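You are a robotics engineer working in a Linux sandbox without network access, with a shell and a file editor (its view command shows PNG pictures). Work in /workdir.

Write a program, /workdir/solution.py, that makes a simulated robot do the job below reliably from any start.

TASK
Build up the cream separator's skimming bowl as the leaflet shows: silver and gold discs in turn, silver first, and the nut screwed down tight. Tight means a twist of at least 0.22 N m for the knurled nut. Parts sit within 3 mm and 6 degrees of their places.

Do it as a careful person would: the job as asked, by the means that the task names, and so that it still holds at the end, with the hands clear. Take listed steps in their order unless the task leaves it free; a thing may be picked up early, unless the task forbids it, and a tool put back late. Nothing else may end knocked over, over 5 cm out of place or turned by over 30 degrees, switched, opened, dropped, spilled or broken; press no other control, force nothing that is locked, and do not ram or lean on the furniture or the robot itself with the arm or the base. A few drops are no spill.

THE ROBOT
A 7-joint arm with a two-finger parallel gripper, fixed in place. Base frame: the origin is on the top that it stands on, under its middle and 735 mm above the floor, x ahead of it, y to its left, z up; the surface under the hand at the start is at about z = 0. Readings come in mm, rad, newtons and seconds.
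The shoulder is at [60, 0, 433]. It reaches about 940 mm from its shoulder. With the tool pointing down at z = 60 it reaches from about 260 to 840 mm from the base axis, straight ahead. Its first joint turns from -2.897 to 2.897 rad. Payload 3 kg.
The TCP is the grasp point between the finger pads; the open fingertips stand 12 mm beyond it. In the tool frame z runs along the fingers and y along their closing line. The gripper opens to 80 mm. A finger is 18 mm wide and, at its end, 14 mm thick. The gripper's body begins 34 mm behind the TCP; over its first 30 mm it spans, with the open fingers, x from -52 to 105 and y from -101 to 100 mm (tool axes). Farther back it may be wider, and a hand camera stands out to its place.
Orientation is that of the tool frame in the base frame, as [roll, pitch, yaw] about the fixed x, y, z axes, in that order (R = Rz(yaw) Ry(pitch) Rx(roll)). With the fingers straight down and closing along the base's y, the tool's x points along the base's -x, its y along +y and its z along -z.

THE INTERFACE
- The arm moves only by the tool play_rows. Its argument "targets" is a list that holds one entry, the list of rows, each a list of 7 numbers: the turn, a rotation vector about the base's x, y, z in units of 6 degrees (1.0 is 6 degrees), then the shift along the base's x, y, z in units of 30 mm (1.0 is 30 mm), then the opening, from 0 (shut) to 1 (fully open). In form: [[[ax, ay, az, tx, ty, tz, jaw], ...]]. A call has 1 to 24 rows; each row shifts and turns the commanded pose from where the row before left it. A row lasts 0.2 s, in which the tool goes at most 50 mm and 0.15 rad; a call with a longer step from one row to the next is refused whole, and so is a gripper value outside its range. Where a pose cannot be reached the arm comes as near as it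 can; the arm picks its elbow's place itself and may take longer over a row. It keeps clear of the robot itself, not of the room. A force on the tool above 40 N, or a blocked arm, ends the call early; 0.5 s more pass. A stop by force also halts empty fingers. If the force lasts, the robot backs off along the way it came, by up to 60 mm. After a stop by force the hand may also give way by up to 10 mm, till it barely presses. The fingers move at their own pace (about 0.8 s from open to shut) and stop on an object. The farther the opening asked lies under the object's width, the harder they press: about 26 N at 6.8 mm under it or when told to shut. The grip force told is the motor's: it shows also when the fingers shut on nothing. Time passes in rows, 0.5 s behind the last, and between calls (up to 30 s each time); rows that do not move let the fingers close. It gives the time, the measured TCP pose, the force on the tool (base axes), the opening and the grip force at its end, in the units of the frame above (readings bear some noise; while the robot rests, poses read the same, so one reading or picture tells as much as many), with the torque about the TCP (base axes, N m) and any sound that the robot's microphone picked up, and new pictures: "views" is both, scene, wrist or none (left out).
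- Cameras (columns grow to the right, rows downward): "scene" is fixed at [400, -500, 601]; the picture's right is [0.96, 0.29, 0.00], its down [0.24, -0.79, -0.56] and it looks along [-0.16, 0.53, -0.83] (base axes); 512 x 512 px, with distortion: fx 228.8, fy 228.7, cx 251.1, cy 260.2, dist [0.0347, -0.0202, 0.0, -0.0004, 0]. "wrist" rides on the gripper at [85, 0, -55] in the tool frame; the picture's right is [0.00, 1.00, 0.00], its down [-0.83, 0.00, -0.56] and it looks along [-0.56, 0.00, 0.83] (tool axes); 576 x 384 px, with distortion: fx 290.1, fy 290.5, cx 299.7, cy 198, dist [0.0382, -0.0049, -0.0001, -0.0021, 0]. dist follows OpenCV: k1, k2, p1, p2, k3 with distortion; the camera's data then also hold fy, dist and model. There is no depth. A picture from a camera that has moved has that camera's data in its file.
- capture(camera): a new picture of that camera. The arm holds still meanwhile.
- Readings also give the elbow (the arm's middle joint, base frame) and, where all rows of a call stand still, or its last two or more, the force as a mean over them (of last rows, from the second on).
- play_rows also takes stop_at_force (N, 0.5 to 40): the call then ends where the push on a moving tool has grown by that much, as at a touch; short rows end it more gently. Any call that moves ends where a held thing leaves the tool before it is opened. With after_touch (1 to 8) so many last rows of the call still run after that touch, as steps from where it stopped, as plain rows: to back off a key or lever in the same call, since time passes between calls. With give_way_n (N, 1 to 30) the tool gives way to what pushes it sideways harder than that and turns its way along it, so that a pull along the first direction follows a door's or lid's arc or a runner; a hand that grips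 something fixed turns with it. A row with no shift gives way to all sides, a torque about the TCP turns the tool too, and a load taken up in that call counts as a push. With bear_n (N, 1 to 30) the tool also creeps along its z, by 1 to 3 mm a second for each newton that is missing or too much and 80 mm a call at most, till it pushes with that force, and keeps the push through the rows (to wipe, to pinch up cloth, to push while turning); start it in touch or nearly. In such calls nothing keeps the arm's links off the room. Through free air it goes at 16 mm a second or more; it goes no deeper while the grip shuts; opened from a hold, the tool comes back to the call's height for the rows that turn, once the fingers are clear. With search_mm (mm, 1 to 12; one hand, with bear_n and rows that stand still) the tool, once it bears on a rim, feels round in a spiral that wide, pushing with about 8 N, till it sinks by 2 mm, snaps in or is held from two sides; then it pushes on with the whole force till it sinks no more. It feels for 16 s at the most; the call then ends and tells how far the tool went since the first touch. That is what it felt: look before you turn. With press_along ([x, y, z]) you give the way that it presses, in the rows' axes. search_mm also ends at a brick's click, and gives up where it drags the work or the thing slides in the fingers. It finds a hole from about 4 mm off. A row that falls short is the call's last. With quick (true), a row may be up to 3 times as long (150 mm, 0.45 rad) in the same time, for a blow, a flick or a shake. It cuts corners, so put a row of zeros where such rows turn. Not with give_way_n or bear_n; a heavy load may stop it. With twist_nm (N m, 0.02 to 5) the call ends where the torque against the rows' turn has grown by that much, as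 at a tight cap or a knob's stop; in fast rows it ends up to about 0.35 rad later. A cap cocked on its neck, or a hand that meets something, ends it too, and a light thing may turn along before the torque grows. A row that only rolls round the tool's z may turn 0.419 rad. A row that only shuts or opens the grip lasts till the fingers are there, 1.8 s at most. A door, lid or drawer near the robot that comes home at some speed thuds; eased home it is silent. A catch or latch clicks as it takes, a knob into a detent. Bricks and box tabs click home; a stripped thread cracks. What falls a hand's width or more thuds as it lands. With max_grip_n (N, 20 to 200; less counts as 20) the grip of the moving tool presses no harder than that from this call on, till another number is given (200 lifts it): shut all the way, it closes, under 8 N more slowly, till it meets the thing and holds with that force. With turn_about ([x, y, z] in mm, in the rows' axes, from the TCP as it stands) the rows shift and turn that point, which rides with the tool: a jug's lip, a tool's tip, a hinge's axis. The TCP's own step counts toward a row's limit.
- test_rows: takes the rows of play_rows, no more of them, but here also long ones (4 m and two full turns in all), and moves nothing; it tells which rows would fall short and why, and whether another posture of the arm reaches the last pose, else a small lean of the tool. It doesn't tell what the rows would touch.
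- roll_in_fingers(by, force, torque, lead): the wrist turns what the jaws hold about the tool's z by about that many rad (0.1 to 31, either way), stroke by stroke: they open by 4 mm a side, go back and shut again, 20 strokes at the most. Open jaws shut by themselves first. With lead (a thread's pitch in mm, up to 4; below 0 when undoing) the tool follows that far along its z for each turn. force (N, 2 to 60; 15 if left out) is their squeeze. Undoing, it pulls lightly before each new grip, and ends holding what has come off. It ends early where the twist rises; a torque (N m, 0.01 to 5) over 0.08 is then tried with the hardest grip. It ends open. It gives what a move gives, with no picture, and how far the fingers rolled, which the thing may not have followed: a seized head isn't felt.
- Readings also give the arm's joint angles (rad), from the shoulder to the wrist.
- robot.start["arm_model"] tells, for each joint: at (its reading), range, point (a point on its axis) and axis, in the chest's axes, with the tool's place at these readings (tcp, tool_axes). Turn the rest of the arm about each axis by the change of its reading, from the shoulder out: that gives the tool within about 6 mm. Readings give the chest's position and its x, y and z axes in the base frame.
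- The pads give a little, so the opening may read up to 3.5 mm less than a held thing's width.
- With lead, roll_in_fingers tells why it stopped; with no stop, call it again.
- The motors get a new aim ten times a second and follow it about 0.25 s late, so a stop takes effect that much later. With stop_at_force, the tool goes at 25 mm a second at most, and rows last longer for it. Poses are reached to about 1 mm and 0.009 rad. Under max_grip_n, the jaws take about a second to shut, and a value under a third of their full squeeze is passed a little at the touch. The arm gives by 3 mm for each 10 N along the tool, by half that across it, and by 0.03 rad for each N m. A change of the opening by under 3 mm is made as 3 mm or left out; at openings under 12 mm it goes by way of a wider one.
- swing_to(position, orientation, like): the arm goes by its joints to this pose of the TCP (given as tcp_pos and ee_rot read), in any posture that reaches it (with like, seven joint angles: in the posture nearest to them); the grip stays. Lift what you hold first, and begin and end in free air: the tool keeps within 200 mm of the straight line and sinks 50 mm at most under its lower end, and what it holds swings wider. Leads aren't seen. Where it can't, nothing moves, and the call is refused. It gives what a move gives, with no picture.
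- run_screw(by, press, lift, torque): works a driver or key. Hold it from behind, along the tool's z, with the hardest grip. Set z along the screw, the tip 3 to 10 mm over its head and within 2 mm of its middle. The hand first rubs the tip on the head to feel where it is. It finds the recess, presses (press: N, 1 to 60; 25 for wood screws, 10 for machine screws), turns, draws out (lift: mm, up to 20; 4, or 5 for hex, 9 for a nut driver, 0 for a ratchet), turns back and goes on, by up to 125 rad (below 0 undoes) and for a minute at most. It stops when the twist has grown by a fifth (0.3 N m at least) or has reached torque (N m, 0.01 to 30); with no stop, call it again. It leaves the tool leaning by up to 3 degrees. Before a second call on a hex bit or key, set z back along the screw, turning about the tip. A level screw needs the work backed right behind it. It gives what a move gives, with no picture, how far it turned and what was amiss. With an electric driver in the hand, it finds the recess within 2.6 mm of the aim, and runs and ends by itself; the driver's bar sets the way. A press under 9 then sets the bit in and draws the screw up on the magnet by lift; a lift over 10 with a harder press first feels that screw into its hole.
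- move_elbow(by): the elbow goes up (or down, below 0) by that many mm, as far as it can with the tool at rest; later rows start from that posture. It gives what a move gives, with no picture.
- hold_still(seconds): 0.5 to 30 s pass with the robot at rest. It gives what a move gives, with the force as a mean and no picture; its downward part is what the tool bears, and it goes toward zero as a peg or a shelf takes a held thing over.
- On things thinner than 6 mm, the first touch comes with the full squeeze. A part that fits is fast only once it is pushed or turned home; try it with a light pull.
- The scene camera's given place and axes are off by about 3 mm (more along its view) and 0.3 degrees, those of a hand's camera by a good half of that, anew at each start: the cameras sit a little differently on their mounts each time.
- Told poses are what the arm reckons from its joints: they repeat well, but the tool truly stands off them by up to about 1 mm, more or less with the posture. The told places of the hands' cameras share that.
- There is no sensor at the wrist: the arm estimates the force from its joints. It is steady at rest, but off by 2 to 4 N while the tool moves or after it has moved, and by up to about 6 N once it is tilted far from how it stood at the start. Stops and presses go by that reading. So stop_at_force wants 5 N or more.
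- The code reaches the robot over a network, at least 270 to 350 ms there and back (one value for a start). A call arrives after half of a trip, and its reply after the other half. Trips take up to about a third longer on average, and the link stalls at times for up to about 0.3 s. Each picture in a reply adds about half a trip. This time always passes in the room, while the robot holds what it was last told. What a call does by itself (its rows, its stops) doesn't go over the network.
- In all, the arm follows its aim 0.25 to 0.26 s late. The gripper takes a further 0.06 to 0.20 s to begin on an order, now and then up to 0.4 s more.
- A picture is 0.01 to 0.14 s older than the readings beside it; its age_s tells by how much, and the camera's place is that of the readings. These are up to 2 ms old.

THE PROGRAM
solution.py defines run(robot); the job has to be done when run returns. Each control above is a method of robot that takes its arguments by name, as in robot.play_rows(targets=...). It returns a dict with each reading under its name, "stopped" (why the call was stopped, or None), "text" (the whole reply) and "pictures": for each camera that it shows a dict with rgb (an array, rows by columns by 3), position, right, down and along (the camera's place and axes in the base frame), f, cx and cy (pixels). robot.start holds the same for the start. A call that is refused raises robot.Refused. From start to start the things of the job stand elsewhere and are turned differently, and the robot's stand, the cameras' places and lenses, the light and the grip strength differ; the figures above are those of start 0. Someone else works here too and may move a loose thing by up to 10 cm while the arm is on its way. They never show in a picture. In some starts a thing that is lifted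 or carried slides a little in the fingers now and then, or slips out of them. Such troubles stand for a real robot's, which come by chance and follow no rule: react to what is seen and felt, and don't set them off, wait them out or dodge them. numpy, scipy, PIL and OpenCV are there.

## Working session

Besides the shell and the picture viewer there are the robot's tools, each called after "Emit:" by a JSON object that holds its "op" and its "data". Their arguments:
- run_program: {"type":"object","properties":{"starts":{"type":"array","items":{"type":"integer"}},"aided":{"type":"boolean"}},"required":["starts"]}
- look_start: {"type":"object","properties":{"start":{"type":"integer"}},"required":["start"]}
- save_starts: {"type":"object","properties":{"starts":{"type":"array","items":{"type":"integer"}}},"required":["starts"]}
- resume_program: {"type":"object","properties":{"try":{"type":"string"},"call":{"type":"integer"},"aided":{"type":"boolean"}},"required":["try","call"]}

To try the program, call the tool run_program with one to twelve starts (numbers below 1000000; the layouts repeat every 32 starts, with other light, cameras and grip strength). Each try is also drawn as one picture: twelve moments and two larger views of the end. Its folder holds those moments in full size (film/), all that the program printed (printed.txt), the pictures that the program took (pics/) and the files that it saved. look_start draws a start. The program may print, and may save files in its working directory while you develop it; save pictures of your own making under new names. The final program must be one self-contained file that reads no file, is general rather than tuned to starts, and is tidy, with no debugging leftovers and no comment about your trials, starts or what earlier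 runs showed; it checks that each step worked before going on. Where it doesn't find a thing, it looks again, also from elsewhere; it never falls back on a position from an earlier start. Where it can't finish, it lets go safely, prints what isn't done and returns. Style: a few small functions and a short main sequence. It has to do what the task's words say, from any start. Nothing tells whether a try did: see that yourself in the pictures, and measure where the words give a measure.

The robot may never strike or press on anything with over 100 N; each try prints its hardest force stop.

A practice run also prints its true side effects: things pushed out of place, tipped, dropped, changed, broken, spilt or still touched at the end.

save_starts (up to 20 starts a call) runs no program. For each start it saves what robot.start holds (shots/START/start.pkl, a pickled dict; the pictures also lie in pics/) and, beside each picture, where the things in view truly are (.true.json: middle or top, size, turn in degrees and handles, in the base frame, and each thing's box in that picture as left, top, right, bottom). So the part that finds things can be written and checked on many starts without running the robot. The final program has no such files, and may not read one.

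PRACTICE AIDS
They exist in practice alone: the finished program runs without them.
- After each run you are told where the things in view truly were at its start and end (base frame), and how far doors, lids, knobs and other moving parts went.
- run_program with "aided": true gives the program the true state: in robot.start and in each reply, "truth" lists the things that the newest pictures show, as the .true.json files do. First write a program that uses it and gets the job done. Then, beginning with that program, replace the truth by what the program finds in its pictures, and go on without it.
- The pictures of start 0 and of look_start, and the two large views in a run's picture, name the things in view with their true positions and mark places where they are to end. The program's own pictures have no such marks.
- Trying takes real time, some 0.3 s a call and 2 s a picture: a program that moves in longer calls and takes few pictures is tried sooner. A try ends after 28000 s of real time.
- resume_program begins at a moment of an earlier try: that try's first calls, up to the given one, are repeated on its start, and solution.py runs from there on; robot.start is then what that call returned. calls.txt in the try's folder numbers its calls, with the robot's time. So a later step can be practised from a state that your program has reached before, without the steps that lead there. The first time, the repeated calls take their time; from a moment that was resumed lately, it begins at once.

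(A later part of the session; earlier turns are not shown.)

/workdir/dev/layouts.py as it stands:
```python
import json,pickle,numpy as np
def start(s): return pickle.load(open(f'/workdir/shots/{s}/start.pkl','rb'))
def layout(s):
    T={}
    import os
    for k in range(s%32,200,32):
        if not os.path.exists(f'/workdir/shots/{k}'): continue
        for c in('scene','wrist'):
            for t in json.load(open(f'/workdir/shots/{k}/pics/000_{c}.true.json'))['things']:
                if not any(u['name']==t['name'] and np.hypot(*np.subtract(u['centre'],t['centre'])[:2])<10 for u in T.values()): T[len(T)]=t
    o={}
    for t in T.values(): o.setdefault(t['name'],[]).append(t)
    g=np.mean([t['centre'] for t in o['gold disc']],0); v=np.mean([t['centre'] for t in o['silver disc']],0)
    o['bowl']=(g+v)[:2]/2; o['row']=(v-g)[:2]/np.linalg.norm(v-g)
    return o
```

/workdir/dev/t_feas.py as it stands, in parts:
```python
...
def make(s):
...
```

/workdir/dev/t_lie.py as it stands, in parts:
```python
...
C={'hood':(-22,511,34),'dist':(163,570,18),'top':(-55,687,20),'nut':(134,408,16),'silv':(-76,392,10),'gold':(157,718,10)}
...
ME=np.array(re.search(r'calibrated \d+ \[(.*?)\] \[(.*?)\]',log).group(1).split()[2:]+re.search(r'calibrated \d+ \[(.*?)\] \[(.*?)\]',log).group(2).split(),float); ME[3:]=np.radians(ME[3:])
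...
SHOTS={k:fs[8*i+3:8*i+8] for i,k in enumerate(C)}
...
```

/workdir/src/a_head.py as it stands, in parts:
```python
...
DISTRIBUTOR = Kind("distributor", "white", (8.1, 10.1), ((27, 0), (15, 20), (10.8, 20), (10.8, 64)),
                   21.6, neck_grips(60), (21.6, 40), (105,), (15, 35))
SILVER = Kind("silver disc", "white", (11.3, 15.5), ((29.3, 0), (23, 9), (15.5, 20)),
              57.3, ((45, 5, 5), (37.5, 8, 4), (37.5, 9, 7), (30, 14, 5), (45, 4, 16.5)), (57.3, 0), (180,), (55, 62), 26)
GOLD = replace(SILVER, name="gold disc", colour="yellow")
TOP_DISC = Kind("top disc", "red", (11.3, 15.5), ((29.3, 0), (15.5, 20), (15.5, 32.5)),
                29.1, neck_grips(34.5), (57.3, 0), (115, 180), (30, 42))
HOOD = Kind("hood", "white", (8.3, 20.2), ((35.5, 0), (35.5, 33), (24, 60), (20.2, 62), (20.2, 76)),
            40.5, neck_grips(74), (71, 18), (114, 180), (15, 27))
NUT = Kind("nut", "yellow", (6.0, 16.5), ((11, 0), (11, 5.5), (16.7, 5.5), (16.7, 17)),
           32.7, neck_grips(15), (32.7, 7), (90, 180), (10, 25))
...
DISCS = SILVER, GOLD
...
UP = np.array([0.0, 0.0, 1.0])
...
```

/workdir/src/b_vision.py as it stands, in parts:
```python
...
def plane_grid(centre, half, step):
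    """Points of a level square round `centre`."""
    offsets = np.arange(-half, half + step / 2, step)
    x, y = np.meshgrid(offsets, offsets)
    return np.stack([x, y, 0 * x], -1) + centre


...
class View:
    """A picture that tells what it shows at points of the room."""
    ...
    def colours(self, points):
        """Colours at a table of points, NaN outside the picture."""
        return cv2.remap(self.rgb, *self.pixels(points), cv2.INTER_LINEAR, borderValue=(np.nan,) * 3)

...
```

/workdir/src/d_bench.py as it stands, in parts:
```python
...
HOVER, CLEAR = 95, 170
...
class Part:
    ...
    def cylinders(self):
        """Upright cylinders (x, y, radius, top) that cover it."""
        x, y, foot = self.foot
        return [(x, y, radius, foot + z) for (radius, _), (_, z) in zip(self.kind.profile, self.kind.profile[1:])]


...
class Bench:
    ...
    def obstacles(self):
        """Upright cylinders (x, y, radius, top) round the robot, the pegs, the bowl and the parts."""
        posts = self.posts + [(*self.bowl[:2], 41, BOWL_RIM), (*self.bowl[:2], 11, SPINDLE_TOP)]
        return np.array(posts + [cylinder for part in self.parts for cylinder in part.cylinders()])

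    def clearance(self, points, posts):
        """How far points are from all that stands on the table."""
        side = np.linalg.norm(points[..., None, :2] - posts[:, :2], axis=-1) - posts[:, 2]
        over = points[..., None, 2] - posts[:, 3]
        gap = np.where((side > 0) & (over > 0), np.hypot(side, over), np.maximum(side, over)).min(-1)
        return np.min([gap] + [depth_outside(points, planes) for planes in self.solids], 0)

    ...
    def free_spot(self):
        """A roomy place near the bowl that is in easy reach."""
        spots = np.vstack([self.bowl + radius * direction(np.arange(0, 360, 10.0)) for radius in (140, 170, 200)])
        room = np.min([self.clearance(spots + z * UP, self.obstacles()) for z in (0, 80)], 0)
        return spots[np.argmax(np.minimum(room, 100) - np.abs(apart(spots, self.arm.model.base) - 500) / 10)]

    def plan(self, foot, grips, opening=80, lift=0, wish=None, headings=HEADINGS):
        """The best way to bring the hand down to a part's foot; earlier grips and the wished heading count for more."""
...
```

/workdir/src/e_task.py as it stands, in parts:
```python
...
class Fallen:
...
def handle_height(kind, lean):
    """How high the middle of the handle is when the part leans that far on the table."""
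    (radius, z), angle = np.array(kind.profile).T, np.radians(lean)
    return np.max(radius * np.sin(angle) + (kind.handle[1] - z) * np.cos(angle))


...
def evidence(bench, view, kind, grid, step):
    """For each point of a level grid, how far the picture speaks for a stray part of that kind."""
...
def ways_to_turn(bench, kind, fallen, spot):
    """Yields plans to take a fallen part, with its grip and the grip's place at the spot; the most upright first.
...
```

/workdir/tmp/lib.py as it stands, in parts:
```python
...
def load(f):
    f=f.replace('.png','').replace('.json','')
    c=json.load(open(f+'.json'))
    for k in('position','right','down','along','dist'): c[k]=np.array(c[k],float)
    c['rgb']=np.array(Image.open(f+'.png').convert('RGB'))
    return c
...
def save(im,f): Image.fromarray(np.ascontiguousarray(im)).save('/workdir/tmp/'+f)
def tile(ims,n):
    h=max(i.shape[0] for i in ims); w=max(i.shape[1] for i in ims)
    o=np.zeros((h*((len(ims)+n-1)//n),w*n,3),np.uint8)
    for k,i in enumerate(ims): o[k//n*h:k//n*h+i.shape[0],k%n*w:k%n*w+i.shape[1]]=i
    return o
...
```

```bash
cd /workdir && cat src/e_task.py src/z_dev.py
```

```text
# ---------------------------------------------------------------- getting to know the bench

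def azimuth(arm, point):
    x, y = (point - arm.model.base)[:2]
    return np.degrees(np.arctan2(y, x))


def look_around(arm, point):
    """Pictures to the left, ahead and to the right, from high above a point."""
    turn = azimuth(arm, point)
    reach = np.clip(apart(point, arm.model.base), 390, 560)
    tcp = np.tile(arm.model.base + reach * direction(turn) + 390 * UP, (3, 1))
    postures = arm.model.inverse(tcp, orientation(turn + np.array([280, 180, 80]), 0))[0]
    return [arm.look() for joints in postures if arm.swing(joints)]


def sightings(bench, view):
    """The parts still to be built in that a picture shows, the clearest first."""
    found = []
    for kind in dict(bench.todo):
        for foot in {0, kind.rests_at}:
            for ring in find_rings(view, kind, [*view.position[:2], foot + kind.height], 1.2 * view.position[2]):
                standing = kind not in DISCS or bench.is_on_board(ring.centre) == (foot > 0)
                if standing and apart(ring.centre, bench.bowl) > 45 and not bench.is_drawing(view, ring.centre):
                    found.append((ring.misfit(), Part(kind, ring.centre)))
    parts = []
    for _, part in sorted(found, key=lambda pair: pair[0]):
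        if all(np.linalg.norm(view.pixels(part.top) - view.pixels(other.top)) > 8 for other in parts):
            parts.append(part)
    return parts


def take_stock(bench, view):
    """Notes the parts in a picture, forgets those whose place it shows bare, and tells whether any is new."""
    seen, known, patch = sightings(bench, view), bench.parts, plane_grid(0, 12, 4)
    log_stock(bench, seen)  # dev
    bench.parts = seen + [part for part in known if all(apart(part.top, other.top) > 30 for other in seen)
                          and (view.surfaces(part.top + patch) == TABLE).mean() < 0.9]
    return any(all(apart(part.top, other.top) > 8 for other in known) for part in seen)


def missing(bench):
    needed = Counter(kind for kind, _ in bench.todo) - Counter(part.kind for part in bench.parts)
    return list(needed)


def search(bench, first=()):
    """Looks from one place after another till every part is found."""
    along, across = direction(bench.turn), direction(bench.turn + 90)
    spots = [bench.bowl + a * along + c * across for a, c in
             ((0, 0), (-280, 0), (280, 0), (200, 190), (-200, 190), (-200, -190), (200, -190), (480, 0), (-480, 0))]
    for wish in (None, bench.turn, bench.turn + 180):
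        for spot in [*first, *spots]:
            if missing(bench) and (view := bench.look_at(spot, wish=wish)):
                take_stock(bench, view)
                for kind in missing(bench):
                    stand_up(bench, kind, view)
    if missing(bench):
        raise Trouble(f"a {missing(bench)[0].name} is not to be found, or cannot be stood up")


def calibrate(bench, views):
    """Finds the bowl's axis and the hand camera's true place from the gasket, seen from all sides."""
    def gaskets(some):
        return [(view, ring.centre) for view in some for ring in find_rings(view, GASKET, bench.bowl + GASKET.height * UP, 80)[:1]]

    far, near = gaskets(views), []
    for turn, tilt in ((0, 0), (90, 45), (180, 0), (270, 45), (200, 45), (120, 0), (160, 30), (240, 15)):
        if len(near) < 4 and (view := bench.look_at(bench.bowl, [(tilt, 0, 165)], azimuth(bench.arm, bench.bowl) + turn)):
            views.append(view)
            near += gaskets([view])
    if len(near) < 3:
        raise Trouble("the bowl bottom is not to be seen")
    bench.bowl[:2], bench.arm.mount_error = fit_mount(*zip(*far, *near))


def survey(arm, todo):
    """Maps the fixtures, calibrates the hand camera and finds all parts."""
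    scene = [View(arm.robot.start["pictures"]["scene"])]
    arm.rise_to(390)
    views = [] if find_row(scene)[1] > 0.25 else look_around(arm, arm.tcp)
    holder, score = find_row(scene + views)
    if score < 0.25:
        raise Trouble("the bowl's holder is not to be found")
    views += look_around(arm, np.r_[holder[:2], 0])
    bench = Bench(arm, scene + views, todo)
    views += filter(None, [bench.look_at(bench.bowl + side * 270 * direction(bench.turn)) for side in (-1, 1)])
    bench.map_fixtures(scene + views)
    calibrate(bench, views)
    for view in views:
        take_stock(bench, View(view.picture, arm.mount_error))
    search(bench)
    for x, y, _ in (part.top for part in bench.parts if bench.is_on_board(part.top)):
        bench.posts += [(x, y, 10, 47), (x, y, 14.5, 36)]
    log('stock', [(p.kind.name[:4], p.top[:2]) for p in bench.parts])  # dev
    return bench


# ---------------------------------------------------------------- handling one part

def placing(bench, kind, grip, seat):
    """Arguments of the plan that brings a part to its seat. A disc is let go a little
    above it, because the fingertips reach below its rim."""
    foot = max(seat + 12.5 - min(grip[2], 10), BOWL_RIM + 18 - grip[2]) if kind in DISCS else seat
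    return bench.bowl + foot * UP, [grip], kind.opening, SPINDLE_TOP + 20 - foot


def choose_part(bench, kind, seat):
    """The part of that kind that is easiest to get at, in a grip that also works at the bowl."""
    grips = [grip for grip in kind.grips if bench.plan(*placing(bench, kind, grip, seat))]
    parts, options = [part for part in bench.parts if part.kind is kind], []
    for part in [part for part in parts if bench.is_on_spindle(part.top)] or parts:
        suited = [grip for grip in grips if kind not in DISCS or (grip[2] > 15) == (part.foot[2] < 5)]
        if suited and (plan := bench.plan(part.foot, suited, kind.opening, HOVER)):
            options.append((part, plan))
    if not options:
        raise Trouble(f"the hand cannot get at a {kind.name}")
    return min(options, key=lambda option: option[1].cost)


def see_again(bench, part):
    """Takes a part off the list and gives it as it stands now, or None if something has been moved."""
    view = bench.arm.look()
    if take_stock(bench, view):
        return None
    ring = fit_ring(view, part.kind, part.top)
    log('again', part.kind.name, part.top, ring.centre, ring.seen, ring.swell, ring.alike, truth_near(bench.arm, ring.centre))  # dev
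    bench.parts = [other for other in bench.parts if apart(other.top, part.top) > 8]
    if ring.is_whole() or ring.alike and bench.is_on_spindle(part.top):
        return Part(part.kind, ring.centre)


def grasp(arm, part, grip):
    """Shuts the fingers if the part is between them, and notes how they hold it."""
    if not follow_ring(arm.look(), part.kind, part.top, [0]):
        log('NOT THERE', truth_near(arm, part.top))  # dev
        return
    arm.grip(0)
    view = arm.look()
    ring = follow_ring(view, part.kind, part.top, [0])
    log('grasp', arm.width, ring and (ring.centre - part.top, ring.seen, ring.swell), truth_near(arm, part.top))  # dev
    if ring and abs(arm.width - part.kind.width) < 3:
        closing_line = arm.tool[:, 1]
        top = part.top + closing_line * (closing_line @ (ring.centre - part.top))
        arm.held = Held(part.kind, grip, part.foot, view.to_camera(top), replace(ring, centre=view.to_camera(ring.centre)))
    else:
        arm.grip(part.kind.opening)


def pick_up(bench, kind, seat):
    """Lifts a part of that kind, and tells whether that worked."""
    arm = bench.arm
    planned, plan = choose_part(bench, kind, seat)
    arm.grip(kind.opening)
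    if not bench.travel(plan) or not (part := see_again(bench, planned)):
        return False
    if arm.ease_to(plan.tcp + part.top - planned.top):
        grasp(arm, part, plan.grip)
    else:
        bench.dead_ends.append(plan.above)
    arm.rise_to(plan.tcp[2] + HOVER)
    return bool(arm.held)


def held_foot(arm):
    """Where the held part's foot is now; it may have slid in the fingers."""
    view, held = arm.look(), arm.held
    before = view.to_room(held.ring.centre)
    ring = follow_ring(view, held.kind, before, np.arange(-14, 2), held.ring.swell)
    slide = ring.centre - before if ring else np.zeros(3)
    log('in hand', slide, ring and (ring.seen, ring.swell - held.ring.swell), 'err', truth_error(arm, view.to_room(held.top) + slide))  # dev
    return view.to_room(held.top) + slide - held.kind.height * UP


def lower(arm, foot):
    """Lowers the held part from above till its foot is at that place, and tells whether it got there."""
    kind, (_, _, height) = arm.held.kind, arm.held.grip
    lowest, play = (foot[2] + height, 4) if kind in DISCS else (0, 2.3)
    goal = arm.aim[0] + foot - held_foot(arm) - 3 * UP
    arm.move(np.r_[goal[:2], arm.aim[0][2]])
    arm.ease_to(np.r_[goal[:2], max(goal[2], lowest)])
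    if held_foot(arm)[2] < foot[2] + play:
        return True
    log('STUCK', kind.name, arm.reply)  # dev
    arm.feel_in()
    return held_foot(arm)[2] < foot[2] + play


def set_down(bench, foot, grips, opening, lift):
    """Carries the held part to a place and lets go of it there, if it goes all the way down."""
    arm = bench.arm
    for _ in range(2):
        plan = bench.reach(foot, grips, opening, lift)
        if plan and lower(arm, foot):
            arm.held = None
            arm.grip(opening - 3)
            arm.rise_to(CLEAR)
            return True
        arm.rise_to(foot[2] + grips[0][2] + lift)
    return False


def bring(bench, kind, seat):
    """Takes a part to its seat, or back to its place if it will not go on, and tells whether it went on."""
    arm = bench.arm
    with suppress(Slipped):
        if pick_up(bench, kind, seat):
            if set_down(bench, *placing(bench, kind, arm.held.grip, seat)):
                return True
            if not set_down(bench, arm.held.origin, [arm.held.grip], kind.opening, HOVER):
                raise Trouble(f"the {kind.name} goes neither on nor back")
    arm.rise_to(CLEAR)
    take_stock(bench, arm.look())
    log('LANDED', [(t['centre'], t['tilt'], t['foot_top_z']) for t in arm.truth if kind.name in t['name']])  # dev
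    return False


def height_over(bench, kind, seat, play):
    """How far above its seat a part is on the spindle, if it is there. What seems amiss is looked at from other sides."""
    guess, rises, found = bench.bowl + (seat + kind.height) * UP, np.arange(0, SPINDLE_TOP + 4 - seat, 1.5), []
    for turn in (None, 110, 250):
        view = bench.look_at(bench.bowl, LOOK_CLOSE, turn and azimuth(bench.arm, bench.bowl) + turn)
        ring = view and follow_ring(view, kind, guess, rises)
        log('on spindle', kind.name, ring and (ring.centre - guess, ring.seen, ring.swell), truth_near(bench.arm, guess))  # dev
        if ring and bench.is_on_spindle(ring.centre):
            if ring.centre[2] - guess[2] < play:
                return ring.centre[2] - guess[2]
            if ring.seen > 0.45:
                found.append(ring.centre[2] - guess[2])
    return min(found, default=np.inf)


# ---------------------------------------------------------------- a part that has fallen over

@dataclass
class Fallen:
    middle: np.ndarray  # of its handle
    lean: float
    heading: float      # the way in which its top points
    fit: float          # 1 where the pictures agree entirely


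def handle_height(kind, lean):
    """How high the middle of the handle is when the part leans that far on the table."""
    (radius, z), angle = np.array(kind.profile).T, np.radians(lean)
    return np.max(radius * np.sin(angle) + (kind.handle[1] - z) * np.cos(angle))


def handle_grip(tilt, height):
    """The grip that has a handle at that height near the fingertips."""
    return tilt, 8 * np.sin(np.radians(tilt)), height + 8 * np.cos(np.radians(tilt))


def evidence(bench, view, kind, grid, step):
    """For each point of a level grid, how far the picture speaks for a stray part of that kind."""
    rays, posts, labels = grid - view.position, bench.obstacles(), view.surfaces(grid)
    taken = np.any([bench.clearance(view.position + rays * (z - view.position[2]) / rays[..., 2:], posts) < 5
                    for z in (2, 12, 24, 38, 55, 75, 100, 125)], 0)
    shown = (labels > 0) & ~taken & (view.pixels(grid)[1] < 0.73 * len(view.rgb))    # the fingers show below
    table, around = shown & (labels == TABLE), (150 // step, 150 // step)
    on_table = cv2.blur(np.float32(table), around) > 0.5 * cv2.blur(np.float32(shown), around)
    return np.float32(np.where(table, -0.6, shown & on_table & has_colour(view.colours(grid), kind.colour)))


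def silhouette(view, kind, middle, lean, heading, step):
    """What a leaning part covers of a level grid through its handle."""
    circles = np.array([radius * direction(HEADINGS) + (z - kind.handle[1]) * UP for radius, z in kind.profile])
    sight, half = middle - view.position, 100 // step
    rays = sight + circles @ Rot.from_euler("ZY", [heading, lean], degrees=True).as_matrix().T
    cells, mask = (rays * sight[2] / rays[..., 2:] - sight)[..., :2] / step + half, np.zeros((2 * half + 1,) * 2, np.float32)
    for pair in zip(cells, cells[1:]):
        cv2.fillConvexPoly(mask, cv2.convexHull(np.int32(np.vstack(pair).round())), 1)
    return mask / sight[2] ** 2


def find_fallen(bench, views, kind, near, half, step):
    """The pose on the table whose silhouettes explain most of what the pictures show near a place."""
    found = []
    for lean in (0, *kind.falls):
        middle = np.r_[near[:2], handle_height(kind, lean)]
        grid = plane_grid(middle, half, step)
        maps = [evidence(bench, view, kind, grid, step) for view in views]
        for heading in np.arange(0, 360 if lean % 180 else 1, 4 * step):
            masks = [silhouette(view, kind, middle, lean, heading, step) for view in views]
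            score = sum(cv2.filter2D(values, -1, mask, borderType=cv2.BORDER_CONSTANT) for values, mask in zip(maps, masks))
            found.append((score.max(), Fallen(grid.reshape(-1, 3)[score.argmax()], lean, heading, score.max() / np.sum(masks))))
    return max(found, key=lambda pair: pair[0])[1]


def ways_to_turn(bench, kind, fallen, spot):
    """Yields plans to take a fallen part, with its grip and the grip's place at the spot; the most upright first.
    A part that the hand cannot bring upright at once is laid on its side, or only brought into the open."""
    height, drop = handle_height(kind, fallen.lean), 25 if kind in DISCS else 0
    for lean in (*kind.rights, *(lean for lean in kind.falls if lean <= fallen.lean)):
        for side, tilt in ((1, -30), (-1, 45), (1, -37.5), (-1, 55), (1, -15), (-1, 30), (-1, 15), (1, 0), (1, 20)):
            headings = [fallen.heading + 90 - 90 * side] if fallen.lean < 180 else HEADINGS
            take = bench.plan(fallen.middle * [1, 1, 0], [handle_grip(tilt, height)], 80, HOVER, headings=headings)
            put = handle_grip(tilt + side * (fallen.lean - lean), handle_height(kind, lean) + drop * (lean < 90))
            if take and bench.plan(spot, [put], 80, HOVER):
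                log('WAY', kind.name, fallen.lean, '->', lean, 'tilts', tilt, put[0], spot)  # dev
                yield take, handle_grip(tilt + side * fallen.lean, kind.handle[1]), put


def turn_over(bench, kind, fallen):
    """Puts a fallen part down on a free spot, as near to upright as the hand can turn it."""
    arm, spot = bench.arm, bench.free_spot()
    arm.grip(80)
    take, grip, put = next((way for way in ways_to_turn(bench, kind, fallen, spot) if bench.travel(way[0])), [None] * 3)
    if not take:
        return
    if arm.ease_to(take.tcp) or arm.tcp[2] < take.tcp[2] + 4:
        arm.grip(0)
        arm.held = Held(kind, grip) if abs(arm.width - kind.handle[0]) < 5 else arm.grip(80)
    log('TAKEN', arm.reply, take.tcp)  # dev
    arm.rise_to(take.tcp[2] + HOVER)
    if arm.held:
        plan = bench.reach(spot, [put], 80, HOVER) or bench.reach(take.tcp * [1, 1, 0], [take.grip], 80, HOVER) or take
        arm.ease_to(np.r_[arm.aim[0][:2], plan.tcp[2]])
        log('PUT', arm.reply, plan.tcp)  # dev
        arm.held = None
        arm.grip(80)
        arm.move(arm.aim[0] + 20 * (UP - arm.tool[:, 2]), step=5)


def stand_up(bench, kind, view):
    """Stands a part of that kind on its foot again, if the picture shows one that has fallen over."""
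    fallen = find_fallen(bench, [view], kind, view.position, 360, 4)
    log('CANDIDATE', kind.name, fallen.middle, fallen.lean, fallen.heading, fallen.fit)  # dev
    place = fallen.middle
    for _ in range(5 if fallen.fit > 0.3 else 0):
        wishes = azimuth(bench.arm, place) + np.array([70, 180, 290])
        views = [view for wish in wishes if (view := bench.look_at(place, LOOK_CLOSE, wish))]
        for view in views:
            take_stock(bench, view)
        if not views or kind not in missing(bench):
            return
        fallen = find_fallen(bench, views, kind, find_fallen(bench, views, kind, place, 140, 3).middle, 90, 1)
        log('FALLEN', kind.name, fallen.middle, fallen.lean, fallen.heading, fallen.fit, truth_near(bench.arm, fallen.middle))  # dev
        if fallen.fit < 0.4 or not fallen.lean:
            return
        with suppress(Slipped):
            turn_over(bench, kind, fallen)
        place = bench.arm.tcp
        bench.arm.rise_to(CLEAR)


# ---------------------------------------------------------------- the job

def build_in(bench, kind, seat, play=7):
    """Sees one part to its seat, taking it up anew if it is moved, slips or sticks on the way."""
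    for _ in range(10):
        search(bench, [bench.arm.tcp])
        if (brought := bring(bench, kind, seat)) or missing(bench):
            height = height_over(bench, kind, seat, play)
            if height < play or brought and height == np.inf:
                bench.posts += Part(kind, bench.bowl + (seat + kind.height) * UP).cylinders()
                return
            if height < np.inf:
                bench.parts.append(Part(kind, bench.bowl + (seat + height + kind.height) * UP))
    raise Trouble(f"the {kind.name} could not be brought to its seat")


def tighten(bench, play=4):
    """Turns the nut till it resists with the twist asked for and is seen to be down on the hood."""
    arm, height = bench.arm, STACK[-1][1] - NUT_SEAT
    for _ in range(3):
        arm.grip(NUT.opening)
        plan = bench.reach(bench.bowl + (NUT_SEAT + height) * UP, NUT.grips[:1], NUT.opening, 24)
        resists = plan and arm.ease_to(plan.tcp) and any(arm.screw(TWIST, PITCH) for _ in range(4))
        arm.rise_to(CLEAR)
        height = height_over(bench, NUT, NUT_SEAT, play)
        if resists and height < play:
            return
        if height == np.inf:
            break
    raise Trouble("the nut could not be screwed down tight")


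def withdraw(arm):
    """Sets down anything that is still held, and lifts the hand clear."""
    if arm.held:
        kind, arm.held = arm.held.kind, None
        arm.ease_to(arm.tcp * [1, 1, 0])
        arm.grip(kind.opening)
    arm.rise_to(260)


def run(robot):
    arm, todo = Arm(robot), list(STACK)
    try:
        bench = survey(arm, todo)
        while todo:
            build_in(bench, *todo[0])
            todo.pop(0)
        tighten(bench)
        print("The bowl is built up and its nut is tight.")
    except (Trouble, robot.Refused) as trouble:
        print(f"Stopped: {trouble}. Not done:", ", ".join([kind.name for kind, _ in todo] + ["tightening"]))
    withdraw(arm)
    finish_log(arm)  # dev


_LOG = open('log.txt', 'w')
_T = [0, 0]
def _fmt(x):
    if isinstance(x, dict):
        _T[0] = x['t']
        extra = [l for l in x['text'].split('\n') if l.split(':')[0] not in ('t','tcp_pos','ee_rot','contact_force','torque','grip_width','finger_force','joint angles','elbow','chest position','chest axes',"joints allow a turn about the tool's z of",'truth','pictures','mean force','stopped','stops so far')]
        return f"at {x['tcp_pos']} F{x['contact_force']} w{x['grip_width']} {(x['stopped'] or '').split('; the commanded')[0]} {[l for l in extra if l != x['stopped']] or ''}"
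    if isinstance(x, np.ndarray): return str(np.round(x.astype(float), 2).tolist()).replace(', ', ' ')
    if isinstance(x, (float, np.floating)): return f'{x:.2f}'
    if isinstance(x, (list, tuple)): return '(' + ' '.join(map(_fmt, x)) + ')'
    return str(x)
def log(*a):
    line = ' '.join(map(_fmt, a)); print(f'{_T[0]:.0f}', line, file=_LOG, flush=True)
def _near(arm, p):
    c = [(np.linalg.norm(np.r_[t['centre'][:2], t['foot_top_z'][1]] - p), i) for i, t in enumerate(getattr(arm, 'truth', []))]
    return arm.truth[min(c)[1]] if c and min(c)[0] < 60 else None
def truth_near(arm, p):
    t = _near(arm, p)
    return t and (t['name'], t['centre'], t['tilt'], t['foot_top_z'])
def truth_error(arm, p):
    t = _near(arm, p)
    return t and (p - np.array(t['centre']) - UP * arm.held.kind.height / 2, t['tilt'])
def log_reply(arm, aim):
    r = arm.reply
    if r.get('pictures'): arm.truth = r.get('truth') or []
    log('.', r, arm.joints)
def log_stock(bench, seen):
    for p in seen:
        if not any(o.kind is p.kind and apart(o.top, p.top) < 10 for o in bench.parts): log('new', p.kind.name, p.top)
def finish_log(arm):
    print('end t', _T[0])
```

```bash
cd /workdir && ls dev keep keep/* runs | head -120; cat dev/common.py dev/t_fall.py dev/t_lie.py dev/x_topple.py dev/t_feas.py dev/ev.sh
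```

```text
dev:
arm0.py
common.py
ev.sh
feas.py
ih.sh
kin.py
layouts.py
sub.py
t_27.py
t_cal.py
t_col.py
t_col2.py
t_fall.py
t_far.py
t_feas.py
t_fp.py
t_h.py
t_lay.py
t_lie.py
t_prof.py
t_ring.py
t_ring2.py
t_seat.py
x1.py
x_topple.py
x_torque.py
x_trim.py

keep:
028_start8

keep/028_start8:
calls.txt
film
film.png
log.txt
pics
printed.txt
solution.py

runs:
002_start1
004_start2
005_start3
006_start8
007_start8
008_start8
009_start8
010_start8
011_start0
011_start1
011_start10
011_start12
011_start15
011_start19
011_start22
011_start25
011_start26
011_start27
011_start31
011_start5
012_start8
013_start8
014_start8
015_start0
015_start1
015_start12
015_start8
016_start0
016_start1
016_start12
016_start8
017_start1
017_start12
017_start15
017_start19
017_start2
017_start22
017_start25
017_start26
017_start27
017_start31
017_start5
017_start9
018_start22
019_start1
020_start26
021_start1
021_start12
021_start19
021_start26
022_start12
023_start1
024_start1
025_start12
026_start0
026_start15
026_start2
026_start22
026_start25
026_start26
026_start27
026_start3
026_start31
026_start4
026_start5
026_start9
027_start3
027_start8
028_start3
028_start8
import sys,glob,json,time; sys.path.insert(0,'/workdir/tmp'); sys.path.insert(0,'/workdir/dev')
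from lib import load,project,save,tile,rect
exec(''.join(open(f).read() for f in sorted(glob.glob('/workdir/src/[a-e]_*.py'))))
def log(*a): pass
log_reply=log_stock=log
np.set_printoptions(precision=2,suppress=True,linewidth=200)
def pics(run,cam='wrist'): return sorted(glob.glob(f'/workdir/runs/{run}/pics/*{cam}.png'))
def sheet(fs,n=4,k=0.7,name='a.png',crop=None):
    ims=[]
    for f in fs:
        im=load(f)['rgb']
        if crop: im=im[crop[0]:crop[1],crop[2]:crop[3]]
        im=cv2.resize(im,None,fx=k,fy=k,interpolation=cv2.INTER_AREA); cv2.putText(im,f.split('/')[-3][4:]+' '+f.split('/')[-1][:3],(3,15),0,0.5,(255,255,0),1); ims.append(im)
    save(tile(ims,n),name)
from t_feas import *
exec(open('t_lie.py').read().split("if __name__")[0].replace('from common import *','').replace('log=open','LOG=open').replace(",log)",",LOG)"))
KK=dict(zip(C,(HOOD,DISTRIBUTOR,TOP_DISC,NUT,SILVER,GOLD)))
b=make(8); b.parts=[p for p in b.parts if p.kind in DISCS]
for k,kind in KK.items():
    vs=[View(load(f),ME) for f in SHOTS[k][1:]]; t=time.time()
    for v in vs[:2]:
        f=find_fallen(b,[v],kind,v.position,360,4); print(k,'  wide',f.middle,f.lean,f.heading,round(f.fit,2))
    t1=time.time(); f=find_fallen(b,vs[1:],kind,np.array(C[k])+[30,-20,0.],140,3); print(k,'  mid',f.middle,f.lean,f.heading,round(f.fit,2))
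    t2=time.time(); f=find_fallen(b,vs[1:],kind,f.middle,90,1)
    ax=Rot.from_euler('ZY',[f.heading,f.lean],degrees=True).apply(UP)
    print(k,'centre err',f.middle+ax*(kind.height/2-kind.handle[1])-C[k],f.lean,f.heading,round(f.fit,2),'t',round((t1-t)/2,1),round(t2-t1,1),round(time.time()-t2,1))
from common import *
C={'hood':(-22,511,34),'dist':(163,570,18),'top':(-55,687,20),'nut':(134,408,16),'silv':(-76,392,10),'gold':(157,718,10)}
fs=sorted(glob.glob('/workdir/keep/028_start8/pics/*wrist.png'))
log=open('/workdir/keep/028_start8/log.txt').read()
import re
ME=np.array(re.search(r'calibrated \d+ \[(.*?)\] \[(.*?)\]',log).group(1).split()[2:]+re.search(r'calibrated \d+ \[(.*?)\] \[(.*?)\]',log).group(2).split(),float); ME[3:]=np.radians(ME[3:])
# per part: again, pre-grasp, grasp, laid, 4 shots
fs=[f for f in fs if int(f.split("/")[-1][:3])>=30]
SHOTS={k:fs[8*i+3:8*i+8] for i,k in enumerate(C)}
if __name__=='__main__':
    ims=[]
    for k,c in C.items():
        for f in SHOTS[k]:
            v=View(load(f),ME); u,w=np.clip(v.pixels(np.array(c,float)).astype(int),0,[575,383]); r=min(250,int(62*290/np.linalg.norm(v.position-c)))
            if k=='nut': r//=2
            im=cv2.copyMakeBorder(load(f)['rgb'],300,300,300,300,0)[w+300-r:w+300+r,u+300-r:u+300+r]
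            ims.append(cv2.resize(im,(230,230),interpolation=cv2.INTER_CUBIC))
    save(tile(ims,5),'a.png')

def lean_grip(grip, lean, radius, drop=1):
    tilt, ahead, height = grip; s, c = np.sin(np.radians(lean)), np.cos(np.radians(lean))
    return tilt - lean, ahead * c - height * s, ahead * s + height * c + radius * abs(s) + drop

def free_spots(bench):
    g = plane_grid(bench.bowl, 400, 20).reshape(-1, 3)
    posts = bench.obstacles()
    room = np.min([(np.linalg.norm(g[:, None, :2] - posts[:, :2], axis=-1) - posts[:, 2]).min(1)] + [depth_outside(g + 5 * UP, s) for i, s in enumerate(bench.solids) if i != 2], 0)
    r = apart(g, bench.arm.model.base)
    score = np.minimum(room, 130) - np.abs(r - 520) / 5
    return g[np.argsort(-score)]

def run(robot):
    arm = Arm(robot); bench = survey(arm, list(STACK))
    for kind, grip, lean in ((HOOD, (52.5, 0, 74), 92), (DISTRIBUTOR, (52.5, 0, 60), 90), (TOP_DISC, (52.5, 0, 36), 92), (NUT, (52.5, 0, 18), 84), (SILVER, (45, 5, 5), 85), (GOLD, (45, 5, 5), 85)):
        options = [(p, pl) for p in bench.parts if p.kind is kind and (pl := bench.plan(p.foot, [grip], kind.opening, HOVER))]
        if not options: log('cannot', kind.name); continue
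        planned, plan = min(options, key=lambda o: o[1].cost)
        arm.grip(kind.opening); bench.travel(plan); part = see_again(bench, planned)
        arm.ease_to(plan.tcp + part.top - planned.top); grasp(arm, part, grip); arm.rise_to(plan.tcp[2] + HOVER)
        for spot in free_spots(bench)[::7][:20]:
            plan = bench.reach(spot, [lean_grip(grip, lean, kind.body[0][0], 2)], kind.opening, HOVER)
            if plan: break
        arm.ease_to(plan.tcp); arm.held = None; arm.grip(kind.opening); arm.rise_to(CLEAR)
        arm.look()
        t = min((t for t in arm.truth if kind.name in t['name']), key=lambda t: apart(t['centre'], spot), default=None)
        log('LAID', kind.name, spot, plan.tool[:, 0], str(t))
        c = np.array(t['centre'] if t else spot)
        bench.posts.append((c[0], c[1], 45, 75))
        for turn, g in ((180, (25, 40, 200)), (90, (0, 0, 170)), (270, (0, 0, 170)), (180, (0, 0, 170))):
            if bench.look_at(c, [g], azimuth(arm, c) + turn): log('SHOT', kind.name, len(open('log.txt').read().split(' . ')) - 2)
exec(open('/workdir/dev/common.py').read())
from layouts import layout,start
KINDS={'milk distributor':DISTRIBUTOR,'silver disc':SILVER,'gold disc':GOLD,'top disc':TOP_DISC,'bowl hood':HOOD,'knurled nut':NUT}
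class Rb: pass
def make(s):
    r=Rb(); r.start=start(s); arm=Arm(r); L=layout(s)
    b=Bench.__new__(Bench); mf=Bench.map_fixtures
    g=globals(); keep={k:g[k] for k in('find_row','find_leaflet','find_wall','find_tin')}
    turn=np.degrees(np.arctan2(*L['row'][::-1])); bowl=np.r_[L['bowl'],0]
    lf=L.get('skimming bowl leaflet')
    if lf: c=np.array(lf[0]['centre'],float); yaw=lf[0]['yaw']
    else: c=bowl+280*direction(turn-90); yaw=turn
    if direction(yaw-90.)@(c-bowl)<0: yaw+=180
    e=c-96*direction(yaw-90.)
    g['find_row']=lambda v:((*L['bowl'],turn),1); g['find_leaflet']=lambda *a:((e[0],e[1],float(yaw)),1); g['find_wall']=lambda *a:450; g['find_tin']=lambda *a:None
    Bench.__init__(b,arm,[],list(STACK)); g.update(keep)
    for n,k in KINDS.items():
        for t in L.get(n,[]): b.parts.append(Part(k,np.r_[t['centre'][:2],k.rests_at+k.height].astype(float)))
    for p in b.parts:
        if p.kind in DISCS: b.posts+=[(*p.top[:2],10,47),(*p.top[:2],14.5,36)]
    return b
def feas(s):
    b=make(s); out=[]
    while b.todo:
        kind,seat=b.todo[0]
        c=[p for p in b.parts if p.kind is kind]
        try: plans=[choose_part(b,kind,seat)[::-1]]
        except Trouble: plans=[]
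        if plans:
            pl,p=min(plans,key=lambda x:x[0].cost); b.parts.remove(p); out.append(str(kind.grips.index(pl.grip)))
            pass
        elif c:
            p=c[0]; out.append(f'[{kind.name[:4]} {p.top[:2]} r{np.linalg.norm(p.top[:2]-[60,0]):.0f}]'); b.parts.remove(p)
        else: out.append('?')
        b.posts+=Part(kind,b.bowl+(seat+kind.height)*UP).cylinders(); b.todo.pop(0)
    return f"{s}:{''.join(out)}"
if __name__=='__main__':
    from multiprocessing import Pool
    print(*Pool(2).map(feas,list(map(int,sys.argv[1:])) or range(32)))
#!/bin/bash
# usage: ev.sh RUN  -> events per start
for d in /workdir/runs/$1_*; do echo "== $(basename $d) $(cat $d/printed.txt | tr '\n' ' ' | cut -c1-150)"; grep "SLIPPED\|LANDED\|STUCK\|REFUSED\|NO ROUTE\|NOT THERE\|leant\|on spindle .*None\|in hand .*None err" $d/log.txt | cut -c1-${2:-220}; done
```

```bash
cd /workdir/dev && cat > t_ev.py <<'EOF'
from t_feas import *
exec(open('t_lie.py').read().split("if __name__")[0].replace('from common import *','').replace('log=open','LOG=open').replace(",log)",",LOG)"))
KK=dict(zip(C,(HOOD,DISTRIBUTOR,TOP_DISC,NUT,SILVER,GOLD)))
b=make(8); b.parts=[p for p in b.parts if p.kind in DISCS]
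ims=[]
for k in ('hood','dist','silv'):
    kind=KK[k]
    vs=[View(load(f),ME) for f in SHOTS[k][1:]]
    for v in vs:
        grid=plane_grid(np.array(C[k],float),70,0.5)
        ims.append(np.uint8(np.clip(np.nan_to_num(v.colours(grid)),0,255)))
    for v in vs:
        grid=plane_grid(np.array(C[k],float),70,0.5)
        e=evidence(b,v,kind,grid,1)
        ims.append(np.uint8(np.dstack([(e+0.6)*150]*3)))
save(tile(ims,4),'a.png')
EOF
python t_ev.py; ls -la /workdir/tmp/a.png
```

```text
-rw-r--r-- 1 agent agent 742992 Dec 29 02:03 /workdir/tmp/a.png
```

View /workdir/tmp/a.png

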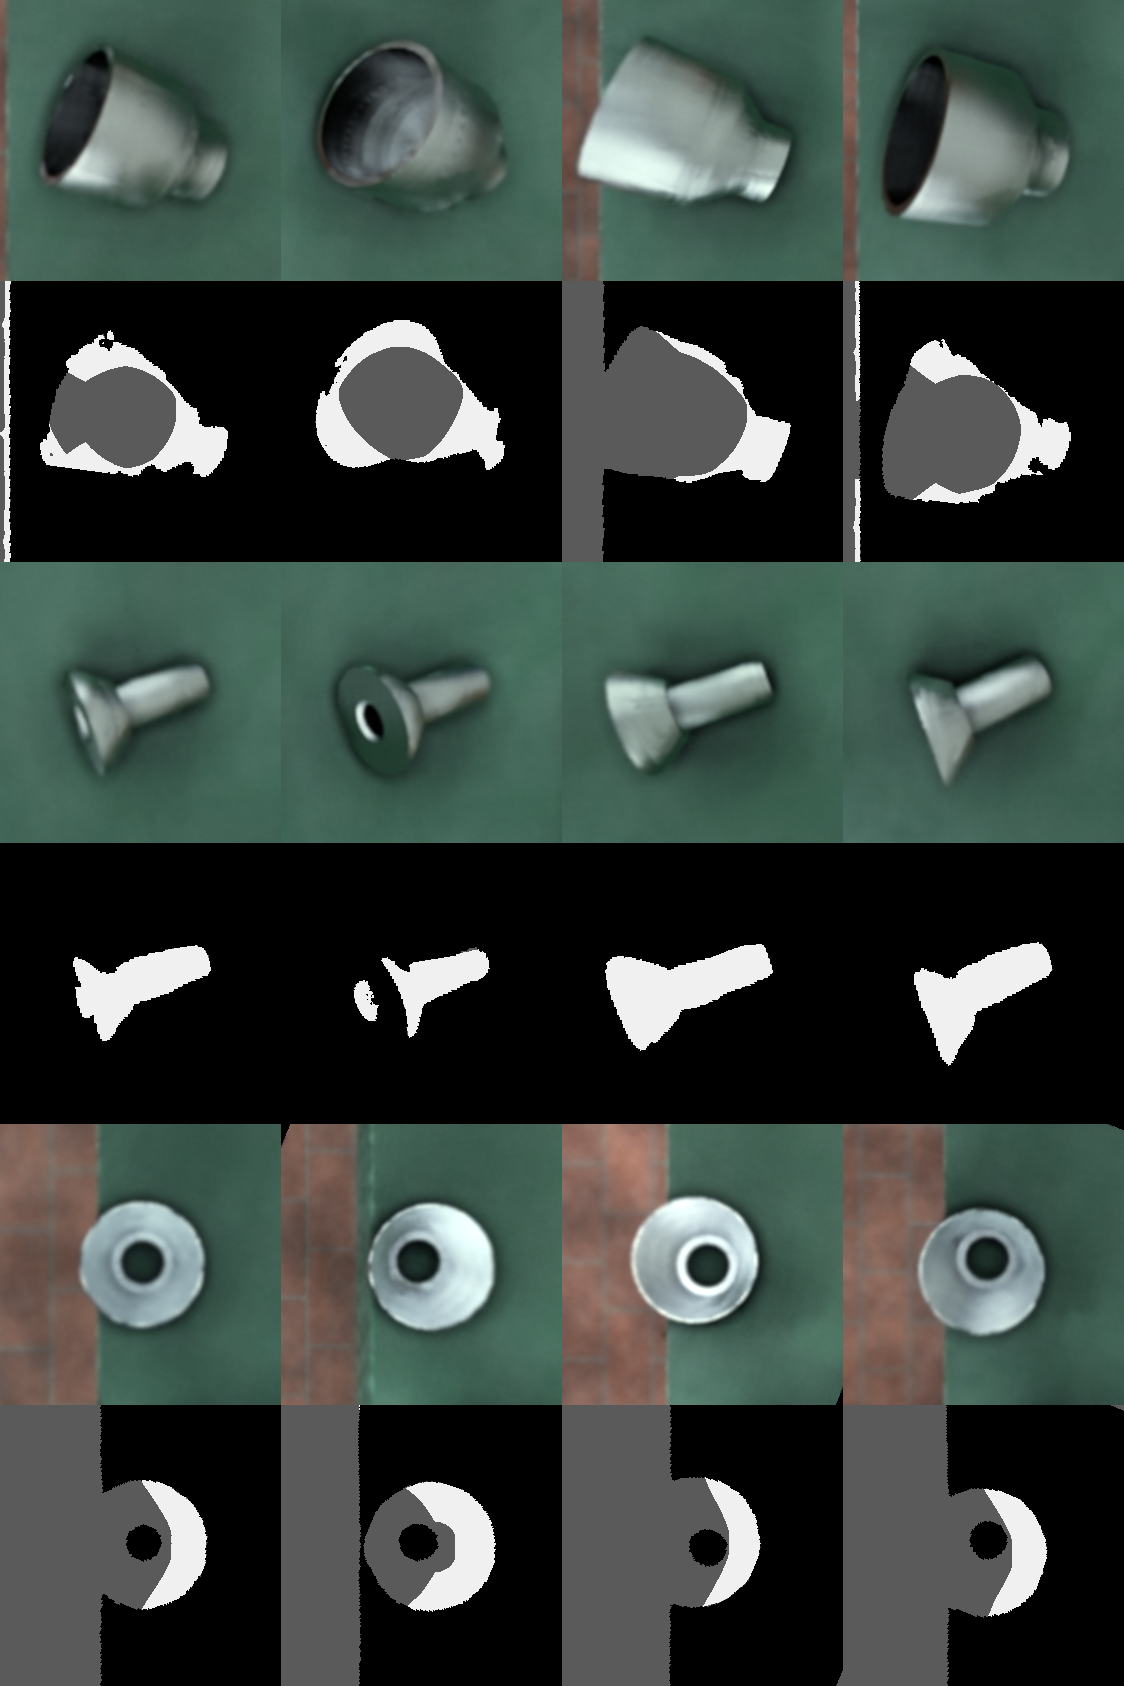

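```bash
cd /workdir/dev && cat > t_way.py <<'EOF'
from t_feas import *
import t_feas
def trial(arg):
    s,kind,lean=arg
    rng=np.random.default_rng(s*7+lean)
    b=make(s)
    # state at the time that this kind is carried
    while b.todo[0][0] is not kind:
        k,seat=b.todo.pop(0); c=[p for p in b.parts if p.kind is k]
        if c: b.parts.remove(c[0])
        b.posts+=Part(k,b.bowl+(seat+k.height)*UP).cylinders()
    c=[p for p in b.parts if p.kind is kind]
    if not c: return None
    b.parts.remove(c[0])
    for _ in range(200):
        a=rng.random(); p=a*c[0].foot*[1,1,0]+(1-a)*b.bowl+np.r_[rng.normal(size=2)*45,0]
        if b.clearance(p[None]+5*UP,b.obstacles())[0]>kind.profile[0][0]+8: break
    f=Fallen(p+handle_height(kind,lean)*UP,lean,rng.uniform(0,360),1); seq=[]
    for _ in range(5):
        spot=b.free_spot(); rec=[]
        t_feas.log=lambda *a: rec.append(a) if a[0]=='WAY' else None
        w=next(ways_to_turn(b,kind,f,spot),None)
        if not w: return 'X'+'>'.join(seq)+f' s{s} {p[:2].round()} h{f.heading:.0f}'
        take,grip,put=w; nl=rec[-1][4]; seq.append(str(nl))
        if nl<90: return '>'.join(seq)
        pl=b.plan(spot,[put],80,HOVER)
        ax=Rot.from_euler('ZY',[f.heading,f.lean],degrees=True).apply(UP); ax=pl.tool@take.tool.T@ax
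        assert abs(np.degrees(np.arccos(np.clip(ax[2],-1,1)))-nl)<1 or f.lean==180,(ax,nl,f)
        f=Fallen(spot+handle_height(kind,nl)*UP,nl,np.degrees(np.arctan2(ax[1],ax[0])),1)
    return 'L'+'>'.join(seq)+f' s{s}'
if __name__=='__main__':
    from multiprocessing import Pool
    with Pool(2) as P:
        for kind in (DISTRIBUTOR,SILVER,TOP_DISC,HOOD,NUT):
            for lean in kind.falls:
                t=time.time(); r=P.map(trial_ if 0 else trial,[(s,kind,lean) for s in range(32)]) if 0 else [trial((s,kind,lean)) for s in range(0,32,2)]
                print(kind.name,lean,dict(Counter(r)),round(time.time()-t),flush=True)
EOF
OMP_NUM_THREADS=1 python t_way.py
```

```text
distributor 105 {'15': 13, '35': 3} 2
silver disc 180 {'55': 6, '180>55': 4, '62': 3, 'L180>180>180>180>180 s10': 1, 'L180>180>180>180>180 s16': 1, 'L180>180>180>180>180 s18': 1} 39
top disc 115 {'X s0 [ 312. -140.] h146': 1, '115>30': 3, '30': 7, '42': 4, '115>42': 1} 6
top disc 180 {'115>115>115>30': 1, '115>30': 14, 'L115>115>115>115>115 s16': 1} 33
hood 114 {'X s0 [ 439. -121.] h157': 1, '15': 10, '114>15': 4, '27': 1} 4
hood 180 {'114>15': 16} 28
nut 90 {'25': 3, '90>10': 4, '10': 4, 'X s14 [159. 492.] h220': 1, 'X s20 [305. 519.] h324': 1, 'X s22 [255. 341.] h236': 1, 'X s26 [609. 135.] h249': 1, 'X s28 [416. 368.] h105': 1} 5
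nut 180 {'90>10': 10, '180>90>10': 6} 37
```

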